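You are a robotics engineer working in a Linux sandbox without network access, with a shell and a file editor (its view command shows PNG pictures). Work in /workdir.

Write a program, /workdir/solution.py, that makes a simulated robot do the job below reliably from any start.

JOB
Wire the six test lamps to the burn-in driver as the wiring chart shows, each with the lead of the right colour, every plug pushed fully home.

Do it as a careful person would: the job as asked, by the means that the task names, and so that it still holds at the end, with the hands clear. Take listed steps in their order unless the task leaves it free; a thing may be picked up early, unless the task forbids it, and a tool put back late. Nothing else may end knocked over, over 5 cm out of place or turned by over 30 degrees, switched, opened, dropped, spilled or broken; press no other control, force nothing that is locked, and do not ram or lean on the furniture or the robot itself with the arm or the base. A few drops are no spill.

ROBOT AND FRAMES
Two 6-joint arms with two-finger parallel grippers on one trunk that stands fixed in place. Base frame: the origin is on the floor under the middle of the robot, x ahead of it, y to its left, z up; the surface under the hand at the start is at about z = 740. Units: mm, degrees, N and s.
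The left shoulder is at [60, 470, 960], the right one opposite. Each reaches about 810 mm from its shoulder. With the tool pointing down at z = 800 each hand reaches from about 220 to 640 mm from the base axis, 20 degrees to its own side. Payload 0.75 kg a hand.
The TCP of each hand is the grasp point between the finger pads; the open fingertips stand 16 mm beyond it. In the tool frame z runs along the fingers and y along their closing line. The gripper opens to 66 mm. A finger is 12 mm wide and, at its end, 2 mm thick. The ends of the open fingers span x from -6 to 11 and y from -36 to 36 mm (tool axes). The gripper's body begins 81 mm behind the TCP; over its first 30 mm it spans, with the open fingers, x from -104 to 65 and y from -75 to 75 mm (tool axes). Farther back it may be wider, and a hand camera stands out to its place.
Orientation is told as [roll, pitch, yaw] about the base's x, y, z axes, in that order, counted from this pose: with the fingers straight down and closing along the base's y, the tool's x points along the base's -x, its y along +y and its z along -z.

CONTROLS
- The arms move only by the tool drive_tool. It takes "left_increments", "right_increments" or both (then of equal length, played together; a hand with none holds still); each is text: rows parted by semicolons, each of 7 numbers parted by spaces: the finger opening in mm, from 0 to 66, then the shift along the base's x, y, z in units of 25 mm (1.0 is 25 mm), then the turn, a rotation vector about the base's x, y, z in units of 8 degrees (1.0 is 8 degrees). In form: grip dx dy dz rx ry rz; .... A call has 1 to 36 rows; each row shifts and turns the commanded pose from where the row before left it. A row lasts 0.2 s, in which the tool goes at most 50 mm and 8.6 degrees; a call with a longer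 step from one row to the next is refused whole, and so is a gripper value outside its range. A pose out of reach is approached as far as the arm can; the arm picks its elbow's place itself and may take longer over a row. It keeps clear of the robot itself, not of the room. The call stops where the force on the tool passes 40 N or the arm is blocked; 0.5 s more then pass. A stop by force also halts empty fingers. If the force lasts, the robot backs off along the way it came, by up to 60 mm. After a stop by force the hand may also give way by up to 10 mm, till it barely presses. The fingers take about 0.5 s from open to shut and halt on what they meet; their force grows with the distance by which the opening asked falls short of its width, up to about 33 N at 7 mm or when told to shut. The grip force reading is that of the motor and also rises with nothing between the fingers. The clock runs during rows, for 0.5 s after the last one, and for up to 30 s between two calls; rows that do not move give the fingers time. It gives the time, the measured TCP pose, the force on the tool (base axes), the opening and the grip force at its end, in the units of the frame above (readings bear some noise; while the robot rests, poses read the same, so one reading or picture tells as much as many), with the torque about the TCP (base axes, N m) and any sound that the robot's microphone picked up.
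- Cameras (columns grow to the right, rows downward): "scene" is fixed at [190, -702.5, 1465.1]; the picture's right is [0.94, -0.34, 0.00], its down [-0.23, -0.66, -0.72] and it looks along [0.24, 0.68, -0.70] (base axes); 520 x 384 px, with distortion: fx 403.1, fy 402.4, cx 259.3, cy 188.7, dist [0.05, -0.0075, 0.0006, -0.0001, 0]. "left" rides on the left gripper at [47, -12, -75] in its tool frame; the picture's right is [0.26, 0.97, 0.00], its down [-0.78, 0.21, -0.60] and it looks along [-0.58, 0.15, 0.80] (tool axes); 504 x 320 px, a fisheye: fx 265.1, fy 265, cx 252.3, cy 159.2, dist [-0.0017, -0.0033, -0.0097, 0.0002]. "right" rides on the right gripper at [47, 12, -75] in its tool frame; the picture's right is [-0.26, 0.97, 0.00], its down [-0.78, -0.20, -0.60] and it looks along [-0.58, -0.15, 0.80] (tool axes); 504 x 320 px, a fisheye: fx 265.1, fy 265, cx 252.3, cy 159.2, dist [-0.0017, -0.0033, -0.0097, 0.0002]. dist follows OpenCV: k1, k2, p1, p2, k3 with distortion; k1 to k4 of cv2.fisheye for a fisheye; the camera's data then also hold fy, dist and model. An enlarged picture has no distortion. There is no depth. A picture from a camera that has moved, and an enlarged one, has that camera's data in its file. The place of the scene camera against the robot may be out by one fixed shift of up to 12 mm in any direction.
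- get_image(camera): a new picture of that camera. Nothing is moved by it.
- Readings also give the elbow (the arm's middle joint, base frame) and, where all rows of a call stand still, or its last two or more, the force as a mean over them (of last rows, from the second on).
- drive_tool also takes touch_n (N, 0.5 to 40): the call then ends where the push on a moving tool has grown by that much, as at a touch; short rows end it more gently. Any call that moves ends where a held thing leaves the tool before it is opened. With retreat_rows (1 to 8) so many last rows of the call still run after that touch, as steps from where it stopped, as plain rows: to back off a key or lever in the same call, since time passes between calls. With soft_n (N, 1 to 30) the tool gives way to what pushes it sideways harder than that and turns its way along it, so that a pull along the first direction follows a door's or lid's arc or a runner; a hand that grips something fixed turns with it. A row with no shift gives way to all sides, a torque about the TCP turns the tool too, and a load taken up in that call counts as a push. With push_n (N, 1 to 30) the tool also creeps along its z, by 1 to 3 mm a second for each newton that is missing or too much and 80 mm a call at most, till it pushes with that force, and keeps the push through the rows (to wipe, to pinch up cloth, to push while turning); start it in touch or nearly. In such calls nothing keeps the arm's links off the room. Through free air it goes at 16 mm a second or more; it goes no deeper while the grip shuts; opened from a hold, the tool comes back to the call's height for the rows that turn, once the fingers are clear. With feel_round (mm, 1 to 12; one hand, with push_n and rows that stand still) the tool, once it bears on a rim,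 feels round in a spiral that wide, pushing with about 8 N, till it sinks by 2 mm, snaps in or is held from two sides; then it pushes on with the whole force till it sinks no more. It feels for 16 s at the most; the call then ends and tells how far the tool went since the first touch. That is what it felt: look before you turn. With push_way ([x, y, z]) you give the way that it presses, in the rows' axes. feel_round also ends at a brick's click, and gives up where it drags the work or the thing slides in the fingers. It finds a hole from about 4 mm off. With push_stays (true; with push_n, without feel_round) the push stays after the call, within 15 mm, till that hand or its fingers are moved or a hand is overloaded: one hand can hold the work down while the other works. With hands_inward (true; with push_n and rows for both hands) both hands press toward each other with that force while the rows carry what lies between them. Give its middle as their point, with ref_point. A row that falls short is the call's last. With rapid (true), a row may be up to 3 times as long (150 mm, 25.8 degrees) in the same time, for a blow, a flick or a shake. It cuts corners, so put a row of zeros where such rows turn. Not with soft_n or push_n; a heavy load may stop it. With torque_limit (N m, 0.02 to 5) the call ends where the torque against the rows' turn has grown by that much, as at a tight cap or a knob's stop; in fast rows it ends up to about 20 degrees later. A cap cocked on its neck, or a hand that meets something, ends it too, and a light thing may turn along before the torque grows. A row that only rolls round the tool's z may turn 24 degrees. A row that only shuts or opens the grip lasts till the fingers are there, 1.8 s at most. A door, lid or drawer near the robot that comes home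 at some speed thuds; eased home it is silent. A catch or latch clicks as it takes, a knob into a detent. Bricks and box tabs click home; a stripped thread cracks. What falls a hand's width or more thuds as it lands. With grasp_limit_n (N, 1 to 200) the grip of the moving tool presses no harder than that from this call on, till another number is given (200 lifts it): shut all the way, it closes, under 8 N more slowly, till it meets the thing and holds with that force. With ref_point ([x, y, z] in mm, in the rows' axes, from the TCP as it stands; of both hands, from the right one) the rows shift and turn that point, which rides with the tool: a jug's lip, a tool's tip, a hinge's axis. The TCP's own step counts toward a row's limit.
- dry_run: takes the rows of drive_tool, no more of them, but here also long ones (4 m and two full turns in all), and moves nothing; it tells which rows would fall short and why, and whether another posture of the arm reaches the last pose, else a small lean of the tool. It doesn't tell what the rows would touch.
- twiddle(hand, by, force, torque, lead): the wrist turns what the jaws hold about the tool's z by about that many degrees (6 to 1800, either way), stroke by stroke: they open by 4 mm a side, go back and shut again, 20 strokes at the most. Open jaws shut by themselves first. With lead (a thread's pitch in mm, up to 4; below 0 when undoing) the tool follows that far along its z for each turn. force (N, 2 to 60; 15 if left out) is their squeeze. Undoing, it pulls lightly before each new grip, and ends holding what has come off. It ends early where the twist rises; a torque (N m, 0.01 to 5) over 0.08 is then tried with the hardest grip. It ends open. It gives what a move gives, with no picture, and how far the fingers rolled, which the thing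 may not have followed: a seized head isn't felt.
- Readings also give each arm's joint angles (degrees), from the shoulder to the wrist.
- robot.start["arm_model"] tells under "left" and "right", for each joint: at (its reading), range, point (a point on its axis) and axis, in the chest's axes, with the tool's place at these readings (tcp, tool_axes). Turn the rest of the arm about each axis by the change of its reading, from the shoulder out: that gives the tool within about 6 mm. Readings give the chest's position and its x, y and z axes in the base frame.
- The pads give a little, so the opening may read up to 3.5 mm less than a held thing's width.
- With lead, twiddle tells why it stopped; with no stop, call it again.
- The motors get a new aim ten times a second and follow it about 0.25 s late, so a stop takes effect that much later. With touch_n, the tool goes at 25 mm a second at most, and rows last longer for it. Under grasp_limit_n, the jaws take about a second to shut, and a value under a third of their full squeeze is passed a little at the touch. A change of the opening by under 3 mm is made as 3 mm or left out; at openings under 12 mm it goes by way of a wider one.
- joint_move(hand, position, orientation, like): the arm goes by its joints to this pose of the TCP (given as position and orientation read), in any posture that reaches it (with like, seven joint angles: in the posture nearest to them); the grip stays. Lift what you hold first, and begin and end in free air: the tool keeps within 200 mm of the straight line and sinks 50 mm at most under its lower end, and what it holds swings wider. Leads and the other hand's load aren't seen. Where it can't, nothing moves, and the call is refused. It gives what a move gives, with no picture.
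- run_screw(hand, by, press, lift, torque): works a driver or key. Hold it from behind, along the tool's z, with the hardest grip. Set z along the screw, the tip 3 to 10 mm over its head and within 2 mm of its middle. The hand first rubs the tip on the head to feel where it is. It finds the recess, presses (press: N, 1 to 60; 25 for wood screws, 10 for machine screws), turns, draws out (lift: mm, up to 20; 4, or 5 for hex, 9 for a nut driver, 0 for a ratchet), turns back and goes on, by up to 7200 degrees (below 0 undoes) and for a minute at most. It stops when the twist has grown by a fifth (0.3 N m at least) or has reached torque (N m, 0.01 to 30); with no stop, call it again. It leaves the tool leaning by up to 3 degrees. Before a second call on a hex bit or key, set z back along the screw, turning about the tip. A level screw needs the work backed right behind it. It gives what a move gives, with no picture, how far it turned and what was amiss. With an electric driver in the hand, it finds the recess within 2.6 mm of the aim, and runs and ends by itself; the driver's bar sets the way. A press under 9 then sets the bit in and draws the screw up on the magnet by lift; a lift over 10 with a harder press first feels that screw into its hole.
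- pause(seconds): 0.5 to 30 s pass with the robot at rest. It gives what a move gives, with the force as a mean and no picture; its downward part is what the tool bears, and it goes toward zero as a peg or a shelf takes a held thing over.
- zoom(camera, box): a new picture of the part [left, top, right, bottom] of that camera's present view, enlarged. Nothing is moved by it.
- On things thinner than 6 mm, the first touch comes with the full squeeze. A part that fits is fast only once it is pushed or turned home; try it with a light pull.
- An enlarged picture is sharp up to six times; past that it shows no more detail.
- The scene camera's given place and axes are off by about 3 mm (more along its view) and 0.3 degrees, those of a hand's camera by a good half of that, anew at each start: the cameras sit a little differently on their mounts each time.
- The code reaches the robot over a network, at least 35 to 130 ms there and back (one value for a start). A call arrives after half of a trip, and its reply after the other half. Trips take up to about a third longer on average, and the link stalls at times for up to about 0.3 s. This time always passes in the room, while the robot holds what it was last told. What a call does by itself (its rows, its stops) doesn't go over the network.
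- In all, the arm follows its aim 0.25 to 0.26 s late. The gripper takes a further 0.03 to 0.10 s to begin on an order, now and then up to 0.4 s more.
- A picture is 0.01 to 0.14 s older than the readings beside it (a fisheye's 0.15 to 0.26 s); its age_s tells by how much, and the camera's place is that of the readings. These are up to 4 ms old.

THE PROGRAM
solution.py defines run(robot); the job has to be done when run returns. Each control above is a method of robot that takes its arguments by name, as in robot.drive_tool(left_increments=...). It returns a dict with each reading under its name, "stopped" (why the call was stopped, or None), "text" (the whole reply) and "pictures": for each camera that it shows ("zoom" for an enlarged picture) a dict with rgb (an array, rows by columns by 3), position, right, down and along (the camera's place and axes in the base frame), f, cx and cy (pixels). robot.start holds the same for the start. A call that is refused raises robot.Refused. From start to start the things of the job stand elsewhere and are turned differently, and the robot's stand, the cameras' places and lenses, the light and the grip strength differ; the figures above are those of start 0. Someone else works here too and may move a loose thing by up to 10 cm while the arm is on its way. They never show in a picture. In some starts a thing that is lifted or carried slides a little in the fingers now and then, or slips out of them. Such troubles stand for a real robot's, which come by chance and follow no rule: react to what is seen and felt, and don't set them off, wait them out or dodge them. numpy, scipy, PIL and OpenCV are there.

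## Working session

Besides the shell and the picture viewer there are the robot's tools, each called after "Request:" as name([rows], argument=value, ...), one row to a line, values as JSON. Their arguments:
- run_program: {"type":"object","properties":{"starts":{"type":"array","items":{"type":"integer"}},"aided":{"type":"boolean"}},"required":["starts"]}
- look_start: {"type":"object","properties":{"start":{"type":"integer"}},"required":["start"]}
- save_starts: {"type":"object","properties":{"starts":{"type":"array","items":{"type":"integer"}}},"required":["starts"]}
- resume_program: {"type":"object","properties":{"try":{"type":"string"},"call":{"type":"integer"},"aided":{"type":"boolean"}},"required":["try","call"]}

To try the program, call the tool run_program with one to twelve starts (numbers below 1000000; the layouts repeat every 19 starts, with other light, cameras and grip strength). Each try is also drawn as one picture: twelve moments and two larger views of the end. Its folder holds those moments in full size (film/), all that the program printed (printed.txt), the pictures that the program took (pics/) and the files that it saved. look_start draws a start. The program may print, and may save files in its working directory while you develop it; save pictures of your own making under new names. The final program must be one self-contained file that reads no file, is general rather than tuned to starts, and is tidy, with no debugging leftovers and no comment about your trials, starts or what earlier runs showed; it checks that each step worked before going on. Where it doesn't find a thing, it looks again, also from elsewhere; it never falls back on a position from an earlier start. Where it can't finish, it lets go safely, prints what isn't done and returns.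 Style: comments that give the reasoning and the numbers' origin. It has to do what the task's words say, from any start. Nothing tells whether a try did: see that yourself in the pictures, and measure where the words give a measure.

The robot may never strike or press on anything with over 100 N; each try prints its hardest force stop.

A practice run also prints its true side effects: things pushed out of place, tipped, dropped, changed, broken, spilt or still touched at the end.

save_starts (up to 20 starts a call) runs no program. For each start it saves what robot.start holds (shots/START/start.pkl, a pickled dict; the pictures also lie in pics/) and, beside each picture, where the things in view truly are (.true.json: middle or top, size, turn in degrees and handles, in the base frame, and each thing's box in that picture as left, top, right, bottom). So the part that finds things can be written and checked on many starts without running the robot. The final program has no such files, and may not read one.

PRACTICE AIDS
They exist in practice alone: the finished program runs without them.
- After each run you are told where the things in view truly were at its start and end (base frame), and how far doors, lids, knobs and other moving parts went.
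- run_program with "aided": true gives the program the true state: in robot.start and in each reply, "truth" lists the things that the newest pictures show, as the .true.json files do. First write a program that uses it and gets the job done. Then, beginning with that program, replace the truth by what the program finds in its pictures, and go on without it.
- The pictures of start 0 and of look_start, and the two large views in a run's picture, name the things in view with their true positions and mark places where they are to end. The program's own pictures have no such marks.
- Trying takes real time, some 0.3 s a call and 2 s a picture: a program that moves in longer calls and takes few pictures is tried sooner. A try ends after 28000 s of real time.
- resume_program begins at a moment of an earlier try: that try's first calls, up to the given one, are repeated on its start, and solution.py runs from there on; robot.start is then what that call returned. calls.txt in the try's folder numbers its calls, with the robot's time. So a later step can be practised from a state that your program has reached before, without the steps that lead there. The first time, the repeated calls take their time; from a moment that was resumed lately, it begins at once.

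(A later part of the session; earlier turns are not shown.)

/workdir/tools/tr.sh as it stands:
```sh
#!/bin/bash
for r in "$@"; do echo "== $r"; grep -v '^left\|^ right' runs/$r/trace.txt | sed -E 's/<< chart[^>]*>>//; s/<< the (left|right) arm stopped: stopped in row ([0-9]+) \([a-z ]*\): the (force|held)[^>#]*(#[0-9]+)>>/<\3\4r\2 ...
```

Request:
run_program(starts=[0,1,3,4,5,12,13,14,15,16,17,18], aided=true)

```text
start 0: the program ran to its end; ended at 835 s after 615 calls; force stops 0; side effects: none; picture: runs/027_start0/film.png
truly, at the start (base frame, mm): red lead middle [332.0, 166.0, 745.0]; red plug middle [446.0, 146.0, 747.0], turned -117.0 degrees; red plug middle [445.0, 91.0, 747.0], turned -116.0 degrees; yellow lead middle [291.0, 231.0, 744.0]; yellow plug middle [430.0, 257.0, 747.0], turned -90.0 degrees; yellow plug middle [395.0, 195.0, 747.0], turned -84.0 degrees; blue lead middle [348.0, 21.0, 743.0]; blue plug middle [473.0, 45.0, 747.0], turned -93.0 degrees; blue plug middle [470.0, -15.0, 747.0], turned -93.0 degrees; white lead middle [271.0, -367.0, 743.0]; white plug middle [387.0, -314.0, 747.0], turned -79.0 degrees; white plug middle [398.0, -373.0, 747.0], turned -79.0 degrees; green lead middle [358.0, -130.0, 743.0]; green plug middle [483.0, -102.0, 747.0], turned -91.0 degrees; green plug middle [480.0, -163.0, 747.0], turned -92.0 degrees; black lead middle [276.0, -220.0, 760.0]
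truly, at the end (base frame, mm): red lead middle [402.0, 129.0, 759.0]; red plug middle [517.0, 220.0, 785.0], turned -90.0 degrees; yellow lead middle [398.0, 71.0, 763.0]; yellow plug middle [517.0, 140.0, 785.0], turned -90.0 degrees; blue lead middle [431.0, 134.0, 768.0]; blue plug middle [517.0, 300.0, 785.0], turned -89.0 degrees; white lead middle [411.0, -194.0, 765.0]; white plug middle [517.0, -320.0, 785.0], turned -91.0 degrees; green lead middle [420.0, -254.0, 765.0]; green plug middle [517.0, -400.0, 785.0], turned -91.0 degrees; black lead middle [405.0, -194.0, 763.0]; black plug middle [517.0, -240.0, 785.0], turned 90.0 degrees; red filter middle [410.0, 661.0, 746.0], turned -90.0 degrees; spot reflector middle [505.0, 661.0, 757.0], turned -90.0 degrees; blue filter middle [410.0, 743.0, 746.0], turned -90.0 degrees; spot reflector middle [505.0, 743.0, 757.0], turned -90.0 degrees
#616 All twelve plugs are home.
#616 t 835.3 real 1223 heard [] snaps 12

start 1: the program ran to its end; ended at 727 s after 556 calls; force stops 0; side effects: none; picture: runs/027_start1/film.png
truly, at the start (base frame, mm): red lead middle [294.0, 73.0, 743.0]; red plug middle [402.0, 140.0, 747.0], turned -72.0 degrees; red plug middle [421.0, 84.0, 747.0], turned -72.0 degrees; yellow lead middle [302.0, 297.0, 743.0]; yellow plug middle [420.0, 249.0, 747.0], turned -126.0 degrees; yellow plug middle [385.0, 200.0, 747.0], turned -126.0 degrees; blue lead middle [368.0, 59.0, 747.0]; blue plug middle [493.0, 43.0, 747.0], turned -112.0 degrees; blue plug middle [471.0, -13.0, 747.0], turned -112.0 degrees; white lead middle [362.0, -363.0, 743.0]; white plug middle [480.0, -318.0, 747.0], turned -83.0 degrees; white plug middle [488.0, -378.0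, 747.0], turned -83.0 degrees; green lead middle [332.0, -132.0, 743.0]; green plug middle [456.0, -103.0, 747.0], turned -90.0 degrees; green plug middle [455.0, -163.0, 747.0], turned -90.0 degrees; black lead middle [327.0, -273.0, 743.0]
truly, at the end (base frame, mm): red lead middle [402.0, 130.0, 759.0]; red plug middle [517.0, 220.0, 785.0], turned -90.0 degrees; red plug middle [517.0, 50.0, 785.0], turned -90.0 degrees; yellow lead middle [441.0, 34.0, 765.0]; yellow plug middle [517.0, 140.0, 785.0], turned -90.0 degrees; yellow plug middle [517.0, 10.0, 785.0], turned -90.0 degrees; blue lead middle [431.0, 137.0, 765.0]; blue plug middle [517.0, 300.0, 785.0], turned -90.0 degrees; blue plug middle [517.0, -30.0, 785.0], turned -91.0 degrees; white lead middle [411.0, -195.0, 765.0]; white plug middle [517.0, -70.0, 785.0], turned -89.0 degrees; white plug middle [517.0, -320.0, 785.0], turned -90.0 degrees; green lead middle [420.0, -254.0, 767.0]; green plug middle [517.0, -110.0, 785.0], turned -89.0 degrees; green plug middle [517.0, -400.0, 785.0], turned -90.0 degrees; black lead middle [397.0, -186.0, 760.0]
#557 All twelve plugs are home.
#557 t 726.5 real 1059 heard [] snaps 12

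start 3: the program ran to its end; ended at 816 s after 607 calls; force stops 0; side effects: none; picture: runs/027_start3/film.png
truly, at the start (base frame, mm): red lead middle [359.0, 145.0, 743.0]; red plug middle [482.0, 176.0, 747.0], turned -89.0 degrees; red plug middle [483.0, 116.0, 747.0], turned -90.0 degrees; yellow lead middle [284.0, 314.0, 743.0]; yellow plug middle [409.0, 296.0, 747.0], turned -111.0 degrees; yellow plug middle [387.0, 240.0, 747.0], turned -112.0 degrees; blue lead middle [324.0, 29.0, 744.0]; blue plug middle [451.0, 48.0, 747.0], turned -96.0 degrees; blue plug middle [443.0, -12.0, 747.0], turned -97.0 degrees; white lead middle [338.0, -368.0, 743.0]; white plug middle [457.0, -348.0, 747.0], turned -94.0 degrees; white plug middle [465.0, -409.0, 747.0], turned -101.0 degrees; green lead middle [302.0, -39.0, 744.0]; green plug middle [423.0, -50.0, 747.0], turned -109.0 degrees; green plug middle [413.0, -110.0, 747.0], turned -111.0 degrees; black lead middle [328.0, -228.0, 745.0]
truly, at the end (base frame, mm): red lead middle [401.0, 134.0, 760.0]; red plug middle [517.0, 220.0, 784.0], turned -90.0 degrees; red plug middle [517.0, 50.0, 785.0], turned -90.0 degrees; yellow lead middle [397.0, 73.0, 767.0]; yellow plug middle [517.0, 140.0, 785.0], turned -89.0 degrees; yellow plug middle [517.0, 10.0, 785.0], turned -90.0 degrees; blue lead middle [462.0, 104.0, 781.0]; blue plug middle [516.0, 299.0, 785.0], turned -87.0 degrees; blue plug middle [516.0, -31.0, 785.0], turned -85.0 degrees; white lead middle [414.0, -199.0, 765.0]; white plug middle [517.0, -70.0, 785.0], turned -90.0 degrees; white plug middle [517.0, -320.0, 785.0], turned -90.0 degrees; green lead middle [472.0, -205.0, 786.0]; green plug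 middle [516.0, -109.0, 785.0], turned -93.0 degrees; green plug middle [516.0, -399.0, 785.0], turned -94.0 degrees; black lead middle [405.0, -191.0, 764.0]
#347 the fingers did not catch the green cable
#433 the fingers did not catch the red cable
#457 the fingers did not catch the red cable
#608 All twelve plugs are home.
#608 t 815.7 real 1285 heard [] snaps 12

start 4: the program ran to its end; ended at 941 s after 704 calls; force stops 0; side effects: none; picture: runs/027_start4/film.png
truly, at the start (base frame, mm): red lead middle [318.0, 196.0, 745.0]; red plug middle [434.0, 167.0, 747.0], turned -125.0 degrees; red plug middle [418.0, 107.0, 747.0], turned -124.0 degrees; yellow lead middle [324.0, 213.0, 744.0]; yellow plug middle [434.0, 279.0, 747.0], turned -75.0 degrees; yellow plug middle [444.0, 232.0, 747.0], turned -62.0 degrees; blue lead middle [274.0, -38.0, 743.0]; blue plug middle [390.0, 20.0, 747.0], turned -73.0 degrees; blue plug middle [395.0, -24.0, 747.0], turned -70.0 degrees; white lead middle [331.0, -401.0, 745.0]; white plug middle [433.0, -325.0, 747.0], turned 134.0 degrees; white plug middle [438.0, -373.0, 748.0], turned 89.0 degrees; green lead middle [349.0, -112.0, 743.0]; green plug middle [470.0, -76.0, 747.0], turned -82.0 degrees; green plug middle [474.0, -135.0, 747.0], turned -90.0 degrees; black lead middle [297.0, -259.0, 743.0]
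truly, at the end (base frame, mm): red lead middle [404.0, 152.0, 758.0]; red plug middle [517.0, 220.0, 785.0], turned -90.0 degrees; red plug middle [516.0, 51.0, 785.0], turned -94.0 degrees; yellow lead middle [400.0, 82.0, 762.0]; yellow plug middle [517.0, 140.0, 785.0], turned -90.0 degrees; blue lead middle [431.0, 135.0, 768.0]; blue plug middle [517.0, 300.0, 785.0], turned -90.0 degrees; white lead middle [434.0, -193.0, 775.0]; white plug middle [517.0, -320.0, 785.0], turned 89.0 degrees; green lead middle [420.0, -255.0, 765.0]; green plug middle [517.0, -400.0, 785.0], turned -91.0 degrees; black lead middle [396.0, -192.0, 762.0]; black plug middle [517.0, -150.0, 785.0], turned -90.0 degrees; black plug middle [517.0, -240.0, 785.0], turned -90.0 degrees; red filter middle [410.0, 661.0, 746.0], turned -90.0 degrees; spot reflector middle [505.0, 661.0, 757.0], turned -90.0 degrees
#566 no loose white plug was found for socket 4
#588 the plug has slid too far in the fingers
#705 All twelve plugs are home.
#705 t 940.5 real 1363 heard [] snaps 12

start 5: the program ran to its end; ended at 882 s after 666 calls; force stops 0; side effects: none; picture: runs/027_start5/film.png
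truly, at the start (base frame, mm): red lead middle [279.0, 146.0, 744.0]; red plug middle [401.0, 121.0, 747.0], turned -113.0 degrees; red plug middle [384.0, 75.0, 747.0], turned -112.0 degrees; yellow lead middle [324.0, 199.0, 744.0]; yellow plug middle [442.0, 247.0, 747.0], turned -81.0 degrees; yellow plug middle [449.0, 189.0, 747.0], turned -84.0 degrees; blue lead middle [308.0, -42.0, 744.0]; blue plug middle [421.0, 16.0, 747.0], turned -71.0 degrees; blue plug middle [434.0, -36.0, 747.0], turned -77.0 degrees; white lead middle [310.0, -356.0, 743.0]; white plug middle [437.0, -356.0, 747.0], turned -104.0 degrees; white plug middle [423.0, -414.0, 747.0], turned -104.0 degrees; green lead middle [293.0, -118.0, 744.0]; green plug middle [415.0, -106.0, 747.0], turned -98.0 degrees; green plug middle [416.0, -162.0, 747.0], turned -101.0 degrees; black lead middle [323.0, -250.0, 743.0]
truly, at the end (base frame, mm): red lead middle [421.0, 159.0, 781.0]; red plug middle [517.0, 220.0, 785.0], turned -90.0 degrees; red plug middle [516.0, 51.0, 785.0], turned -93.0 degrees; yellow lead middle [423.0, 122.0, 773.0]; yellow plug middle [517.0, 140.0, 785.0], turned -90.0 degrees; yellow plug middle [516.0, 11.0, 785.0], turned -93.0 degrees; blue lead middle [471.0, 100.0, 779.0]; blue plug middle [516.0, 299.0, 785.0], turned -86.0 degrees; blue plug middle [517.0, -31.0, 785.0], turned -88.0 degrees; white lead middle [411.0, -194.0, 768.0]; white plug middle [517.0, -320.0, 785.0], turned -90.0 degrees; green lead middle [465.0, -211.0, 776.0]; green plug middle [516.0, -109.0, 785.0], turned -93.0 degrees; green plug middle [516.0, -399.0, 785.0], turned -93.0 degrees; black lead middle [396.0, -191.0, 762.0]; black plug middle [517.0, -150.0, 785.0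], turned -90.0 degrees
#263 the fingers did not catch the black cable
#396 the fingers did not catch the red cable
#421 the fingers do not get down beside the red plug
#667 All twelve plugs are home.
#667 t 882.0 real 1355 heard [] snaps 12

start 12: the program ran to its end; ended at 739 s after 568 calls; force stops 2, the hardest at 53 N; side effects: none; picture: runs/027_start12/film.png
truly, at the start (base frame, mm): red lead middle [288.0, 88.0, 744.0]; red plug middle [387.0, 165.0, 747.0], turned -66.0 degrees; red plug middle [415.0, 113.0, 747.0], turned -68.0 degrees; yellow lead middle [328.0, 260.0, 743.0]; yellow plug middle [447.0, 304.0, 747.0], turned -83.0 degrees; yellow plug middle [454.0, 244.0, 747.0], turned -83.0 degrees; blue lead middle [297.0, 23.0, 744.0]; blue plug middle [423.0, 41.0, 747.0], turned -93.0 degrees; blue plug middle [417.0, -19.0, 747.0], turned -96.0 degrees; white lead middle [289.0, -335.0, 744.0]; white plug middle [408.0, -337.0, 747.0], turned -107.0 degrees; white plug middle [410.0, -389.0, 747.0], turned -103.0 degrees; green lead middle [347.0, -89.0, 743.0]; green plug middle [472.0, -67.0, 747.0], turned -94.0 degrees; green plug middle [468.0, -127.0, 747.0], turned -94.0 degrees; black lead middle [321.0, -264.0, 744.0]
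truly, at the end (base frame, mm): red lead middle [401.0, 133.0, 762.0]; yellow lead middle [397.0, 73.0, 765.0]; blue lead middle [433.0, 133.0, 762.0]; blue plug middle [517.0, 300.0, 785.0], turned -90.0 degrees; white lead middle [414.0, -203.0, 764.0]; white plug middle [516.0, -320.0, 784.0], turned -90.0 degrees; green lead middle [421.0, -245.0, 766.0]; green plug middle [517.0, -110.0, 785.0], turned -89.0 degrees; green plug middle [517.0, -400.0, 785.0], turned -91.0 degrees; black lead middle [397.0, -192.0, 759.0]; black plug middle [517.0, -150.0, 785.0], turned -90.0 degrees; black plug middle [517.0, -240.0, 785.0], turned -90.0 degrees; red filter middle [410.0, 661.0, 746.0], turned -90.0 degrees; spot reflector middle [505.0, 661.0, 757.0], turned -90.0 degrees; blue filter middle [410.0, 743.0, 746.0], turned -90.0 degrees; spot reflector middle [505.0, 743.0, 757.0], turned -90.0 degrees
#190 the fingers do not get down beside the blue plug
#313 the left arm stopped: stopped in row 1 (left hand): the force on the tool passed its limit at 53 N (the readin
#569 All twelve plugs are home.
#569 t 738.5 real 1081 heard [] snaps 12

start 13: the program ran to its end; ended at 805 s after 599 calls; force stops 0; side effects: none; picture: runs/027_start13/film.png
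truly, at the start (base frame, mm): red lead middle [309.0, 159.0, 743.0]; red plug middle [441.0, 148.0, 747.0], turned -109.0 degrees; red plug middle [412.0, 92.0, 747.0], turned -101.0 degrees; yellow lead middle [276.0, 191.0, 744.0]; yellow plug middle [384.0, 257.0, 747.0], turned -72.0 degrees; yellow plug middle [403.0, 200.0, 747.0], turned -71.0 degrees; blue lead middle [346.0, 5.0, 743.0]; blue plug middle [467.0, 45.0, 747.0], turned -85.0 degrees; blue plug middle [472.0, -14.0, 747.0], turned -85.0 degrees; white lead middle [280.0, -415.0, 743.0]; white plug middle [358.0, -315.0, 747.0], turned -51.0 degrees; white plug middle [395.0, -362.0, 747.0], turned -52.0 degrees; green lead middle [346.0, -125.0, 743.0]; green plug middle [465.0, -80.0, 747.0], turned -83.0 degrees; green plug middle [472.0, -140.0, 747.0], turned -83.0 degrees; black lead middle [331.0, -308.0, 743.0]
truly, at the end (base frame, mm): red lead middle [401.0, 141.0, 760.0]; red plug middle [517.0, 50.0, 785.0], turned -90.0 degrees; yellow lead middle [398.0, 72.0, 763.0]; yellow plug middle [516.0, 140.0, 785.0], turned -90.0 degrees; yellow plug middle [517.0, 10.0, 785.0], turned -91.0 degrees; blue lead middle [433.0, 136.0, 763.0]; blue plug middle [517.0, 300.0, 785.0], turned -90.0 degrees; blue plug middle [517.0, -29.0, 785.0], turned -92.0 degrees; white lead middle [412.0, -198.0, 764.0]; white plug middle [517.0, -70.0, 785.0], turned -89.0 degrees; white plug middle [516.0, -320.0, 785.0], turned -90.0 degrees; green lead middle [420.0, -254.0, 762.0]; green plug middle [517.0, -110.0, 785.0], turned -89.0 degrees; green plug middle [517.0, -400.0, 785.0], turned -91.0 degrees; black lead middle [400.0, -206.0, 761.0]; black plug middle [516.0, -151.0, 785.0],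 turned -87.0 degrees
#600 All twelve plugs are home.
#600 t 805.4 real 1171 heard [] snaps 12

start 14: the program ran to its end; ended at 710 s after 528 calls; force stops 1, the hardest at 59 N; side effects: none; picture: runs/027_start14/film.png
truly, at the start (base frame, mm): red lead middle [317.0, 92.0, 743.0]; red plug middle [423.0, 162.0, 747.0], turned -70.0 degrees; red plug middle [444.0, 106.0, 747.0], turned -70.0 degrees; yellow lead middle [276.0, 318.0, 743.0]; yellow plug middle [401.0, 293.0, 747.0], turned -115.0 degrees; yellow plug middle [375.0, 239.0, 747.0], turned -115.0 degrees; blue lead middle [302.0, 11.0, 743.0]; blue plug middle [418.0, 64.0, 747.0], turned -79.0 degrees; blue plug middle [429.0, 5.0, 747.0], turned -79.0 degrees; white lead middle [342.0, -360.0, 743.0]; white plug middle [461.0, -317.0, 747.0], turned -84.0 degrees; white plug middle [468.0, -377.0, 747.0], turned -84.0 degrees; green lead middle [341.0, -102.0, 743.0]; green plug middle [455.0, -45.0, 747.0], turned -77.0 degrees; green plug middle [468.0, -103.0, 747.0], turned -77.0 degrees; black lead middle [315.0, -214.0, 743.0]
truly, at the end (base frame, mm): red lead middle [402.0, 131.0, 760.0]; red plug middle [517.0, 220.0, 785.0], turned -90.0 degrees; red plug middle [517.0, 50.0, 785.0], turned -91.0 degrees; yellow lead middle [397.0, 72.0, 766.0]; yellow plug middle [517.0, 140.0, 785.0], turned -90.0 degrees; yellow plug middle [516.0, 10.0, 785.0], turned -91.0 degrees; blue lead middle [431.0, 136.0, 769.0]; blue plug middle [517.0, 300.0, 785.0], turned -90.0 degrees; blue plug middle [517.0, -30.0, 785.0], turned -91.0 degrees; white lead middle [418.0, -202.0, 768.0]; white plug middle [516.0, -70.0, 785.0], turned -88.0 degrees; white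 plug middle [517.0, -320.0, 785.0], turned -90.0 degrees; green lead middle [419.0, -252.0, 766.0]; green plug middle [517.0, -110.0, 785.0], turned -89.0 degrees; green plug middle [517.0, -400.0, 785.0], turned -91.0 degrees; black lead middle [397.0, -195.0, 760.0]
#472 the right arm stopped: stopped in row 1 (right hand): the force on the tool passed its limit at 59 N (the read
#529 All twelve plugs are home.
#529 t 709.5 real 1062 heard [] snaps 12

start 15: the program ran to its end; ended at 690 s after 533 calls; force stops 1, the hardest at 40 N; side effects: none; picture: runs/027_start15/film.png
truly, at the start (base frame, mm): red lead middle [343.0, 130.0, 743.0]; red plug middle [464.0, 170.0, 747.0], turned -85.0 degrees; red plug middle [468.0, 110.0, 747.0], turned -85.0 degrees; yellow lead middle [266.0, 262.0, 743.0]; yellow plug middle [392.0, 250.0, 747.0], turned -109.0 degrees; yellow plug middle [372.0, 193.0, 747.0], turned -109.0 degrees; blue lead middle [293.0, 14.0, 758.0]; blue plug middle [410.0, 40.0, 747.0], turned -74.0 degrees; blue plug middle [417.0, -1.0, 747.0], turned -86.0 degrees; white lead middle [336.0, -322.0, 743.0]; white plug middle [460.0, -290.0, 747.0], turned -89.0 degrees; white plug middle [460.0, -350.0, 747.0], turned -89.0 degrees; green lead middle [356.0, -40.0, 743.0]; green plug middle [480.0, -14.0, 747.0], turned -91.0 degrees; green plug middle [478.0, -74.0, 747.0], turned -92.0 degrees; black lead middle [346.0, -132.0, 743.0]
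truly, at the end (base frame, mm): red lead middle [402.0, 136.0, 759.0]; red plug middle [517.0, 220.0, 785.0], turned -90.0 degrees; yellow lead middle [397.0, 73.0, 766.0]; yellow plug middle [517.0, 140.0, 785.0], turned -90.0 degrees; blue lead middle [436.0, 136.0, 771.0]; blue plug middle [517.0, 300.0, 785.0], turned 90.0 degrees; white lead middle [415.0, -203.0, 766.0]; white plug middle [517.0, -320.0, 785.0], turned -90.0 degrees; green lead middle [420.0, -246.0, 769.0]; green plug middle [517.0, -400.0, 785.0], turned -91.0 degrees; black lead middle [397.0, -199.0, 760.0]; black plug middle [517.0, -240.0, 785.0], turned -90.0 degrees; spot reflector middle [505.0, 661.0, 757.0], turned -90.0 degrees; spot reflector middle [505.0, 743.0, 757.0], turned -90.0 degrees
#534 All twelve plugs are home.
#534 t 690.2 real 1021 heard [] snaps 12

start 16: the program ran to its end; ended at 1247 s after 920 calls; force stops 4, the hardest at 40 N; side effects: none; picture: runs/027_start16/film.png
truly, at the start (base frame, mm): red lead middle [293.0, 131.0, 743.0]; red plug middle [416.0, 165.0, 747.0], turned -88.0 degrees; red plug middle [418.0, 105.0, 747.0], turned -88.0 degrees; yellow lead middle [266.0, 308.0, 743.0]; yellow plug middle [386.0, 267.0, 747.0], turned -122.0 degrees; yellow plug middle [354.0, 216.0, 747.0], turned -122.0 degrees; blue lead middle [356.0, 3.0, 743.0]; blue plug middle [482.0, 25.0, 747.0], turned -94.0 degrees; blue plug middle [478.0, -35.0, 747.0], turned -94.0 degrees; white lead middle [337.0, -350.0, 743.0]; white plug middle [463.0, -335.0, 747.0], turned -97.0 degrees; white plug middle [456.0, -394.0, 747.0], turned -97.0 degrees; green lead middle [358.0, -145.0, 744.0]; green plug middle [472.0, -103.0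, 747.0], turned -83.0 degrees; green plug middle [487.0, -144.0, 747.0], turned -83.0 degrees; black lead middle [350.0, -177.0, 745.0]
truly, at the end (base frame, mm): red lead middle [401.0, 132.0, 761.0]; red plug middle [517.0, 220.0, 785.0], turned -90.0 degrees; yellow lead middle [440.0, 37.0, 764.0]; yellow plug middle [517.0, 140.0, 785.0], turned -90.0 degrees; yellow plug middle [517.0, 10.0, 785.0], turned -91.0 degrees; blue lead middle [433.0, 135.0, 763.0]; blue plug middle [517.0, 300.0, 785.0], turned -89.0 degrees; white lead middle [423.0, -214.0, 763.0]; white plug middle [516.0, -71.0, 785.0], turned -86.0 degrees; white plug middle [517.0, -320.0, 785.0], turned -90.0 degrees; green lead middle [440.0, -250.0, 767.0]; green plug middle [516.0, -111.0, 785.0], turned -86.0 degrees; green plug middle [432.0, -234.0, 751.0], turned 51.0 degrees; black lead middle [404.0, -225.0, 758.0]
#266 the fingers did not catch the green cable
#403 the fingers did not catch the green cable
#431 the green plug is no longer where it was seen
#469 the fingers did not catch the green cable
#493 the fingers do not get down beside the green plug
#538 the plug did not go home in socket 1
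#683 the right arm stopped: stopped in row 10 (right hand): the force on the tool passed its limit at 40 N (the rea
#714 the fingers do not get down beside the green plug
#762 the green plug is no longer where it was seen
#790 the green plug is no longer where it was seen
#821 the fingers did not catch the green cable
#834 the green plug lies out of reach
#875 the right arm stopped: stopped in row 14 (right hand): the force on the tool passed its limit at 40 N (the rea
#921 Not done: no plug is home in F.
#921 t 1247.0 real 1859 heard [] snaps 11

start 17: the program ran to its end; ended at 1129 s after 865 calls; force stops 3, the hardest at 40 N; side effects: none; picture: runs/027_start17/film.png
truly, at the start (base frame, mm): red lead middle [286.0, 128.0, 743.0]; red plug middle [413.0, 133.0, 747.0], turned -101.0 degrees; red plug middle [401.0, 74.0, 747.0], turned -101.0 degrees; yellow lead middle [321.0, 246.0, 743.0]; yellow plug middle [445.0, 274.0, 747.0], turned -91.0 degrees; yellow plug middle [444.0, 213.0, 747.0], turned -91.0 degrees; blue lead middle [292.0, -44.0, 744.0]; blue plug middle [400.0, 23.0, 747.0], turned -74.0 degrees; blue plug middle [419.0, -33.0, 747.0], turned -75.0 degrees; white lead middle [316.0, -368.0, 743.0]; white plug middle [443.0, -355.0, 747.0], turned -98.0 degrees; white plug middle [434.0, -414.0, 747.0], turned -98.0 degrees; green lead middle [294.0, -77.0, 744.0]; green plug middle [420.0, -79.0, 747.0], turned -106.0 degrees; green plug middle [407.0, -137.0, 747.0], turned -100.0 degrees; black lead middle [361.0, -189.0, 743.0]
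truly, at the end (base frame, mm): red lead middle [401.0, 132.0, 762.0]; red plug middle [517.0, 220.0, 785.0], turned -89.0 degrees; yellow lead middle [397.0, 74.0, 766.0]; yellow plug middle [517.0, 140.0, 785.0], turned -90.0 degrees; blue lead middle [478.0, 97.0, 781.0]; blue plug middle [516.0, 299.0, 785.0], turned -85.0 degrees; white lead middle [418.0, -221.0, 767.0]; white plug middle [516.0, -320.0, 784.0], turned -89.0 degrees; green lead middle [449.0, -184.0, 776.0]; green plug middle [516.0, -109.0, 785.0], turned -93.0 degrees; green plug middle [484.0, -362.0, 752.0], turned -128.0 degrees; black lead middle [397.0, -206.0, 760.0]; black plug middle [517.0, -150.0, 785.0], turned -90.0 degrees; black plug middle [517.0, -240.0, 785.0], turned -90.0 degrees; red filter middle [410.0, 661.0, 746.0], turned -90.0 degrees; spot reflector middle [505.0, 661.0, 757.0], turned -90.0 degrees
#237 the plug has slid too far in the fingers
#269 the plug did not go home in socket F
#329 the plug did not go home in socket F
#374 the plug did not go home in socket F
#408 the plug did not go home in socket F
#548 the right arm stopped: stopped in row 9 (right hand): the held thing left the tool; the commanded pose is now 
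#723 the right arm stopped: stopped in row 12 (right hand): the force on the tool passed its limit at 40 N (the rea
#737 the plug does not lie in the fingers as it should
#792 the plug did not go home in socket F
#802 the green plug lies out of reach
#812 the green plug is no longer where it was seen
#822 the green plug is no longer where it was seen
#832 the green plug is no longer where it was seen
#842 the green plug is no longer where it was seen
#866 Not done: no plug is home in F.
#866 t 1129.0 real 1840 heard [] snaps 11

start 18: the program ran to its end; ended at 689 s after 546 calls; force stops 0; side effects: none; picture: runs/027_start18/film.png
truly, at the start (base frame, mm): red lead middle [314.0, 170.0, 743.0]; red plug middle [440.0, 181.0, 747.0], turned -99.0 degrees; red plug middle [431.0, 121.0, 747.0], turned -99.0 degrees; yellow lead middle [308.0, 255.0, 743.0]; yellow plug middle [430.0, 290.0, 747.0], turned -87.0 degrees; yellow plug middle [432.0, 230.0, 747.0], turned -87.0 degrees; blue lead middle [364.0, 91.0, 743.0]; blue plug middle [494.0, 92.0, 747.0], turned -108.0 degrees; blue plug middle [475.0, 35.0, 747.0], turned -108.0 degrees; white lead middle [327.0, -371.0, 743.0]; white plug middle [437.0, -308.0, 747.0], turned -74.0 degrees; white plug middle [454.0, -366.0, 747.0], turned -74.0 degrees; green lead middle [311.0, -153.0, 744.0]; green plug middle [431.0, -106.0, 747.0], turned -81.0 degrees; green plug middle [435.0, -165.0, 747.0], turned -86.0 degrees; black lead middle [324.0, -228.0, 744.0]
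truly, at the end (base frame, mm): red lead middle [401.0, 134.0, 759.0]; red plug middle [517.0, 220.0, 785.0], turned -90.0 degrees; red plug middle [517.0, 50.0, 785.0], turned -92.0 degrees; yellow lead middle [398.0, 72.0, 764.0]; yellow plug middle [517.0, 140.0, 785.0], turned -90.0 degrees; yellow plug middle [517.0, 10.0, 785.0], turned -90.0 degrees; blue lead middle [431.0, 135.0, 769.0]; blue plug middle [517.0, 300.0, 785.0], turned -90.0 degrees; blue plug middle [516.0, -29.0, 785.0], turned -93.0 degrees; white lead middle [415.0, -205.0, 766.0]; white plug middle [517.0, -70.0, 785.0], turned -89.0 degrees; white plug middle [517.0, -320.0, 785.0], turned -90.0 degrees; green lead middle [420.0, -247.0, 766.0]; green plug middle [516.0, -110.0, 785.0], turned -89.0 degrees; green plug middle [517.0, -400.0, 785.0], turned -90.0 degrees; black lead middle [397.0, -190.0, 761.0]
#547 All twelve plugs are home.
#547 t 689.3 real 1024 heard [] snaps 12
```

```bash
cd /workdir && tools/tr.sh 027_start16 027_start17
```

```text
== 027_start16
  red (427,111,2) (424,171,2) yel (393,272,-32) (361,221,-32) blu (487,-37,-4) (491,22,-2) gre (480,-106,6) (495,-147,6) <bla whi (471,-337,-6) (463,-397,-6) bla (495,-207,-18) (442,-254,-20) <gre 
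#88 t106 blue 3 r (488,-37,-2) c1.2 p35 s15 cl0 cr0.2 o0.5 d0.1 h0.57(-2.8,0.5,0.0)0 F7:7.1 F17:4.2 F21:0.9! F20:-1.1 I3:0.9 [blu517] 
#119 t153 blue A l (492,31,-2) c1.1 p25 s-15 cl0 cr0.3 o0.6 d-0.4 h0.82(1.4,0.8,0.0)0 F7:5.6 F17:0.5 F20:-2.0! F26:-2.5 IA:0.2 [blu517] 
#150 t199 red 1 l (428,111,2) c0.5 p30 s0 cl44 cr0.0 DRAW n50 c0.7 (383.5,110.0) (-37.5,-65.0) pinch 0.3 3.4 
#167 t219 black 6 r (497,-206,-18) c0.1 p25 s0 cl0 cr0.4 o1.1 d0.5 h0.69(0.1,0.5,-0.0)0 F7:5.7 F17:0.4! F20:-1.0 I6:0.8 
#196 t261 black D r (447,-258,-20) c0.0 p20 s0 cl0 cr0.1 o-1.6 d-0.8 h0.64(-0.6,0.6,0.0)0 F7:7.5 F17:1.6 F20:-1.5! F26:-1.7 ID:0.4 red (391,50,-4) (425,171,2) <blu yel (393,272,-32) (361,222,-32) gre (494,-132,0) (482,-1
#247 t324 green 5 r (482,-105,10) c0.2 p25 s0 cl206 cr0.5 DRAW n66 c1.0 (414.9,-120.5) (-70.5,25.7) pinch -0.4 2.0 <fingers did not catch the gr#266> 
#268 t353 green 5 r (482,-105,14) c0.2 p25 s0 cl207 cr0.5 DRAW n66 c1.0 (415.9,-123.4) (-70.5,25.7) pinch -0.3 3.4 
#283 t373 white 4 r (471,-337,-6) c0.7 p15 s0 cl0 cr0.1 o-1.3 d-1.1 h0.72(0.4,0.5,0.0)0 F7:4.9 F17:-0.7! F20:-1.1 I4:0.1 [whi516] 
#315 t417 white E r (452,-368,-58) c0.0 p20 s0 cl0 cr0.1 o-1.0 d0.8 h0.80(-1.0,0.4,0.0)0 F7:5.8 F17:-0.7! F20:-1.6 IE:0.4 [whi517] 
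#343 t460 green 5 r (425,-68,44) c0.3 p20 s0 cl0 cr0.2 o0.3 d0.5 h0.64(0.6,0.4,-0.0)0 F7:5.7 F17:-0.2! F20:-1.2 I5:1.5 [gre517] 
#373 t502 green F r (493,-77,68) c1.1 p20 s-30 cl126 cr54.9 DRAW n66 c5.7 (436.7,-178.2) (-105.0,-0.0) pinch -0.0 1.4 pinch -0.2 2.7 <fingers did not catch the gr#403> 
#405 t541 green F r (496,-73,84) c2.4 p25 s-45 cl120 cr54.9 DRAW n66 c6.5 (454.2,-172.5) (-57.5,-48.2) pinch 0.9 2.0 pinch 1.0 3.4 
#424 t569 green F r (487,-76,76) c1.3 p25 s-30 cl156 cr54.9 <green plug is no longer wher#431> 
#430 t577 green F r (489,-77,82) c1.9 p30 s-30 cl101 cr54.9 DRAW n66 c5.5 (441.7,-182.2) (-57.5,-48.2) pinch -0.1 2.0 pinch -0.1 3.4 
#449 t605 green F r (472,-81,84) c1.0 p20 s-30 cl146 cr4.1 DRAW n66 c3.5 (447.6,-179.3) (-103.4,-86.8) pinch -0.0 2.7 pinch -0.1 2.4 <fingers did not catch the gr#469> 
#471 t634 green F r (473,-87,84) c1.0 p20 s-30 cl210 cr3.4 o1.5 d7.3 <fingers do not get down besi#493> 
#495 t666 red B l (425,171,2) c0.0 p20 s0 cl32 cr0.0 DRAW n49 c0.8 (380.7,170.3) (-75.0,-0.0) pinch 0.1 3.4 
#511 t688 red 1 l (391,50,-14) c0.5 p25 s0 cl0 cr0.0 o-0.1 d1.8 h0.75(1.0,0.9,0.0)0 F7:5.6 F17:-1.3! F20:8.0 <plug did not go home in sock#538> I1:-0.7 [red516] 
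#539 t724 F20:-0.9 F26:-1.0 F32:-0.9 F38:-1.0 F38:-1.1 I1:0.4 [red517] 
#558 t753 red B l (364,190,62) c0.0 p20 s0 cl121 cr0.0 DRAW n66 c0.7 (347.0,157.4) (-7.8,-44.3) pinch -0.1 4.8 
#577 t778 red B l (355,150,64) c0.0 p20 s0 cl0 cr0.0 o-0.9 d-0.3 h0.79(-0.4,0.8,-0.0)0 F7:4.8 F17:-0.2 F20:-1.6! F26:-2.1 IB:0.3 [red517] 
#607 t822 yellow C l (393,272,-32) c0.6 p10 s0 cl0 cr0.0 o-1.2 d-0.4 h0.81(-0.6,0.5,0.0)0 F7:6.1 F17:-0.1! F20:-1.0 IC:2.4 [yel517] 
#635 t859 yellow 2 l (389,215,106) c0.9 p25 s0 cl0 cr0.0 o0.3 d0.6 h0.52(0.7,1.6,-1.4)-6 F7:4.0 F20:2.9 F26:3.2 F32:1.5S F38:-1.1!S F38:-2.2 I2:-1.3 [yel517] 
#669 t912 green F r (512,-102,56) c1.8 p25 s-30 cl402 cr43.9 DRAW n66 c6.2 (379.7,-242.1) (-67.5,-116.9) pinch -0.5 3.7 <force#683r10> 
#685 t936 green F r (456,-116,86) c0.1 p15 s0 cl32 cr1.1 DRAW n66 c5.2 (391.3,-208.6) (-7.8,-44.3) pinch -0.2 3.7 
#704 t963 green F r (462,-117,90) c0.3 p15 s-15 cl28 cr1.6 o-1.3 d11.8 <fingers do not get down besi#714> 
#716 t980 green F r (469,-118,72) c0.3 p20 s-15 cl122 cr3.3 DRAW n66 c3.9 (445.0,-191.6) (-45.0,-77.9) pinch 3.3 2.7 pinch 2.8 3.4 
#735 t1009 green F r (450,-143,46) c0.1 p15 s0 cl329 cr0.6 <green plug is no longer wher#762> 
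#761 t1039 green F r (449,-143,46) c0.2 p10 s0 cl348 cr0.6 <green plug is no longer wher#790> 
#789 t1071 green F r (448,-149,80) c0.1 p20 s0 cl108 cr0.6 DRAW n66 c1.5 (443.4,-193.3) (-45.0,-77.9) pinch -0.0 2.4 pinch -0.2 2.7 <fingers did not catch the gr#821> 
#823 t1119 green F r (457,-139,-180) cinf p10 s0 cl104 cr0.9 <green plug lies out of reach#834> 
#833 t1131 green F r (450,-145,92) c0.1 p20 s0 cl218 cr0.6 DRAW n66 c1.6 (449.1,-199.6) (-45.0,-77.9) pinch 0.1 1.7 pinch -0.2 3.1 
#858 t1164 green F r (413,-205,116) c0.1 p20 s0 cl285 cr0.1 DRAW n66 c1.5 (408.9,-306.0) (-23.4,-132.9) pinch -0.4 2.4 pinch -0.3 4.4 <force#875r14> IE:0.6 [whi517] ID:-0.3 I6:1.4 I5:0.2 [gre516] I4:1.2 [whi516] I3:1.0 [
== 027_start17
  red (402,75,-12) (414,134,-12) yel (445,274,-2) (444,214,0) blu (395,20,16) (413,-36,14) <gre gre (414,-82,-18) (401,-140,-12) <blu whi (435,-357,-8) (427,-417,-8) bla (477,-207,0) (475,-147,0) 
#88 t104 green 5 r (414,-81,-16) c0.2 p25 s0 cl0 cr0.0 o0.7 d-0.4 h0.72(-0.5,0.4,-0.0)0 F7:6.0 F17:2.4 F20:-0.7! F26:-1.0 I5:0.7 [gre517] 
#123 t151 blue 3 r (419,-37,54) c0.6 p20 s0 cl52 cr0.1 DRAW n60 c2.8 (364.7,-103.4) (-42.3,-15.4) pinch 0.4 2.2 pinch 0.6 3.5 
#144 t176 blue 3 r (414,-66,46) c0.6 p20 s0 cl6 cr0.1 o0.4 d0.4 h0.70(4.6,1.1,-0.0)0 F7:5.9 F17:-0.3! F20:-0.4 I3:0.8 [blu517] 
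#174 t216 blue A l (483,34,14) c1.4 p25 s-15 cl0 cr0.3 o0.1 d-1.4 h0.86(0.8,0.8,0.0)0 F7:5.1 F17:2.3 F20:-0.5! F26:-1.4 IA:0.5 [blu517] red (412,134,-12) yel (443,215,0) (445,275,0) gre (385,-51,-94) <blu whi (436,-356,-
#226 t283 green F r (385,-50,-94) c1.9 p10 s15 cl0 cr0.1 o1.5 d1.0 h0.47(1.3,0.5,2.5)11 <plug has slid too far in the#237> IF:-12.5 
#242 t314 green F r (421,-78,-38) c0.5 p15 s15 cl2 cr0.2 o2.5 d2.2 h0.48(-0.2,-0.2,-1.4)-6 F7:4.1 F17:2.8 F20:-20.5 <plug did not go home in sock#269> IF:-13.1 
#270 t353 green F r (495,-355,-28) c0.5 p25 s0 cl4 cr1.0 o-0.3 d0.0 h0.50(-0.3,0.5,1.4)6 F7:7.2 F17:6.0 F21:1.9 F24:-6.7 F20:-17.8 <plug did not go home in sock#329> IF:-13.0 
#330 t434 green F r (501,-347,-22) c0.7 p20 s15 cl71 cr1.6 DRAW n66 c1.6 (455.0,-274.0) (-70.5,25.7) pinch 0.7 3.8 
#345 t454 green F r (453,-296,4) c0.3 p10 s0 cl0 cr0.1 o0.9 d0.1 h0.45(-0.2,0.5,0.0)0 F7:8.1 F17:4.0 F21:-0.8 F20:-22.0S <plug did not go home in sock#374> IF:-13.5 
#375 t492 green F r (483,-361,-28) c0.1 p15 s0 cl0 cr0.4 o-0.8 d0.5 h0.49(0.2,0.9,-0.0)0 F7:8.3 F17:4.8 F21:0.4 F20:-25.1 <plug did not go home in sock#408> IF:-13.1 
#409 t535 red 1 l (403,75,-12) c0.5 p25 s0 cl0 cr0.0 o0.3 d-1.7 h0.81(0.6,0.3,0.0)0 F7:5.9 F17:-0.5! F20:-0.8 I1:0.5 [red517] 
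#442 t580 yellow 2 l (444,215,0) c0.9 p25 s0 cl0 cr0.1 o1.1 d-1.5 h0.87(-0.8,0.7,-0.0)0 F7:5.1 F17:-0.3! F20:-0.6 I2:-0.3 [yel517] 
#472 t621 red B l (416,137,8) c0.0 p20 s0 cl0 cr0.0 o2.6 d-0.6 h0.77(-0.5,0.2,-0.0)0 F7:5.1 F17:-0.7! F20:-1.1 IB:0.6 [red517] 
#500 t659 yellow C l (448,273,52) c0.1 p25 s0 cl0 cr0.6 o0.2 d0.4 h0.86(-0.4,0.4,0.0)0 F7:5.8 F17:0.7 F20:-0.7! F26:-1.0 IC:-0.3 [yel517] 
#530 t701 black 6 r (476,-147,2) c0.1 p25 s0 cl0 cr1.3 DRAW n66 c1.0 (401.2,-155.4) (-105.0,-0.0) pinch 3.5 4.2 <held#548r9> 
#550 t729 black 6 r (476,-147,-2) c0.0 p25 s0 cl0 cr1.3 DRAW n25 c1.0 (408.9,-147.6) (-30.0,-52.0) pinch 0.5 3.5 
#569 t751 black D r (474,-206,8) c0.1 p15 s0 cl1 cr0.2 o-0.9 d-0.3 h0.72(-0.1,0.0,0.0)0 F7:5.2 F17:-1.1! F20:-0.9 ID:0.4 
#597 t786 black 6 r (456,-180,-10) c0.0 p25 s0 cl0 cr0.2 o-0.5 d1.0 h0.75(1.0,0.5,0.0)0 F7:6.2 F17:0.2! F20:-0.9 I6:0.4 
#625 t821 white 4 r (434,-356,-6) c0.8 p10 s0 cl0 cr0.1 o0.1 d1.4 h0.64(-1.1,0.4,1.4)6 F7:6.0 F17:1.6 F21:1.7S F24:0.8 F20:0.5! F26:-0.0 I4:0.4 [whi517] 
#663 t871 white E r (422,-391,-70) c0.1 p20 s0 cl0 cr0.0 o-0.4 d-0.5 h0.80(-0.2,0.3,-0.0)0 F7:5.4 F17:-0.1! F20:-1.0 IE:0.8 [whi517] 
#691 t911 green F r (451,-312,-18) c0.3 p15 s-15 cl106 cr2.6 DRAW n19 c1.2 (409.4,-275.0) (-70.5,-25.7) pinch 0.4 2.5 pinch 0.2 5.0 
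#710 t939 green F r (466,-310,-18) c0.3 p20 s0 cl236 cr11.9 DRAW n34 c1.1 (417.9,-295.6) (-67.5,-116.9) pinch 0.4 3.0 <force#723r12> 
#725 t959 green F r (460,-308,-8) c0.3 p15 s-15 cl0 cr5.3 o-3.8 d-1.0 h0.38(-0.6,-0.3,0.0)0 <plug does not lie in the fin#737> IF:-13.9 
#742 t982 green F r (457,-313,-10) c0.4 p10 s-15 cl25 cr5.3 DRAW n66 c1.2 (433.0,-287.0) (-56.4,20.5) pinch 0.1 2.2 pinch -0.2 4.5 
#761 t1006 green F r (403,-294,-12) c0.4 p20 s-15 cl16 cr0.1 o0.4 d-0.3 h0.44(1.2,0.8,0.0)0 F7:7.1 F17:4.3 F21:3.1 F24:1.8 F20:-21.2 <plug did not go home in sock#792> IF:-12.8 
#793 t1051 green F r (477,-366,166) cinf p10 s0 cl59 cr0.6 <green plug lies out of reach#802> 
#801 t1059 green F r (478,-365,-20) c0.4 p20 s0 cl0 cr0.7 <green plug is no longer wher#812> 
#811 t1070 green F r (478,-365,-18) c0.7 p25 s-15 cl0 cr0.7 <green plug is no longer wher#822> 
#821 t1081 green F r (477,-365,-20) c0.7 p15 s0 cl0 cr0.7 <green plug is no longer wher#832> 
#831 t1092 green F r (477,-365,-18) c0.7 p10 s0 cl0 cr0.7 <green plug is no longer wher#842> IE:-0.6 [whi516] ID:0.5 I6:0.6 I5:1.5 [gre516] I4:0.9 [whi516] I3:0.7 [blu516] I2:1.5 [yel517] I1:0.8 [red517] IC:0.8 [yel517] 
```

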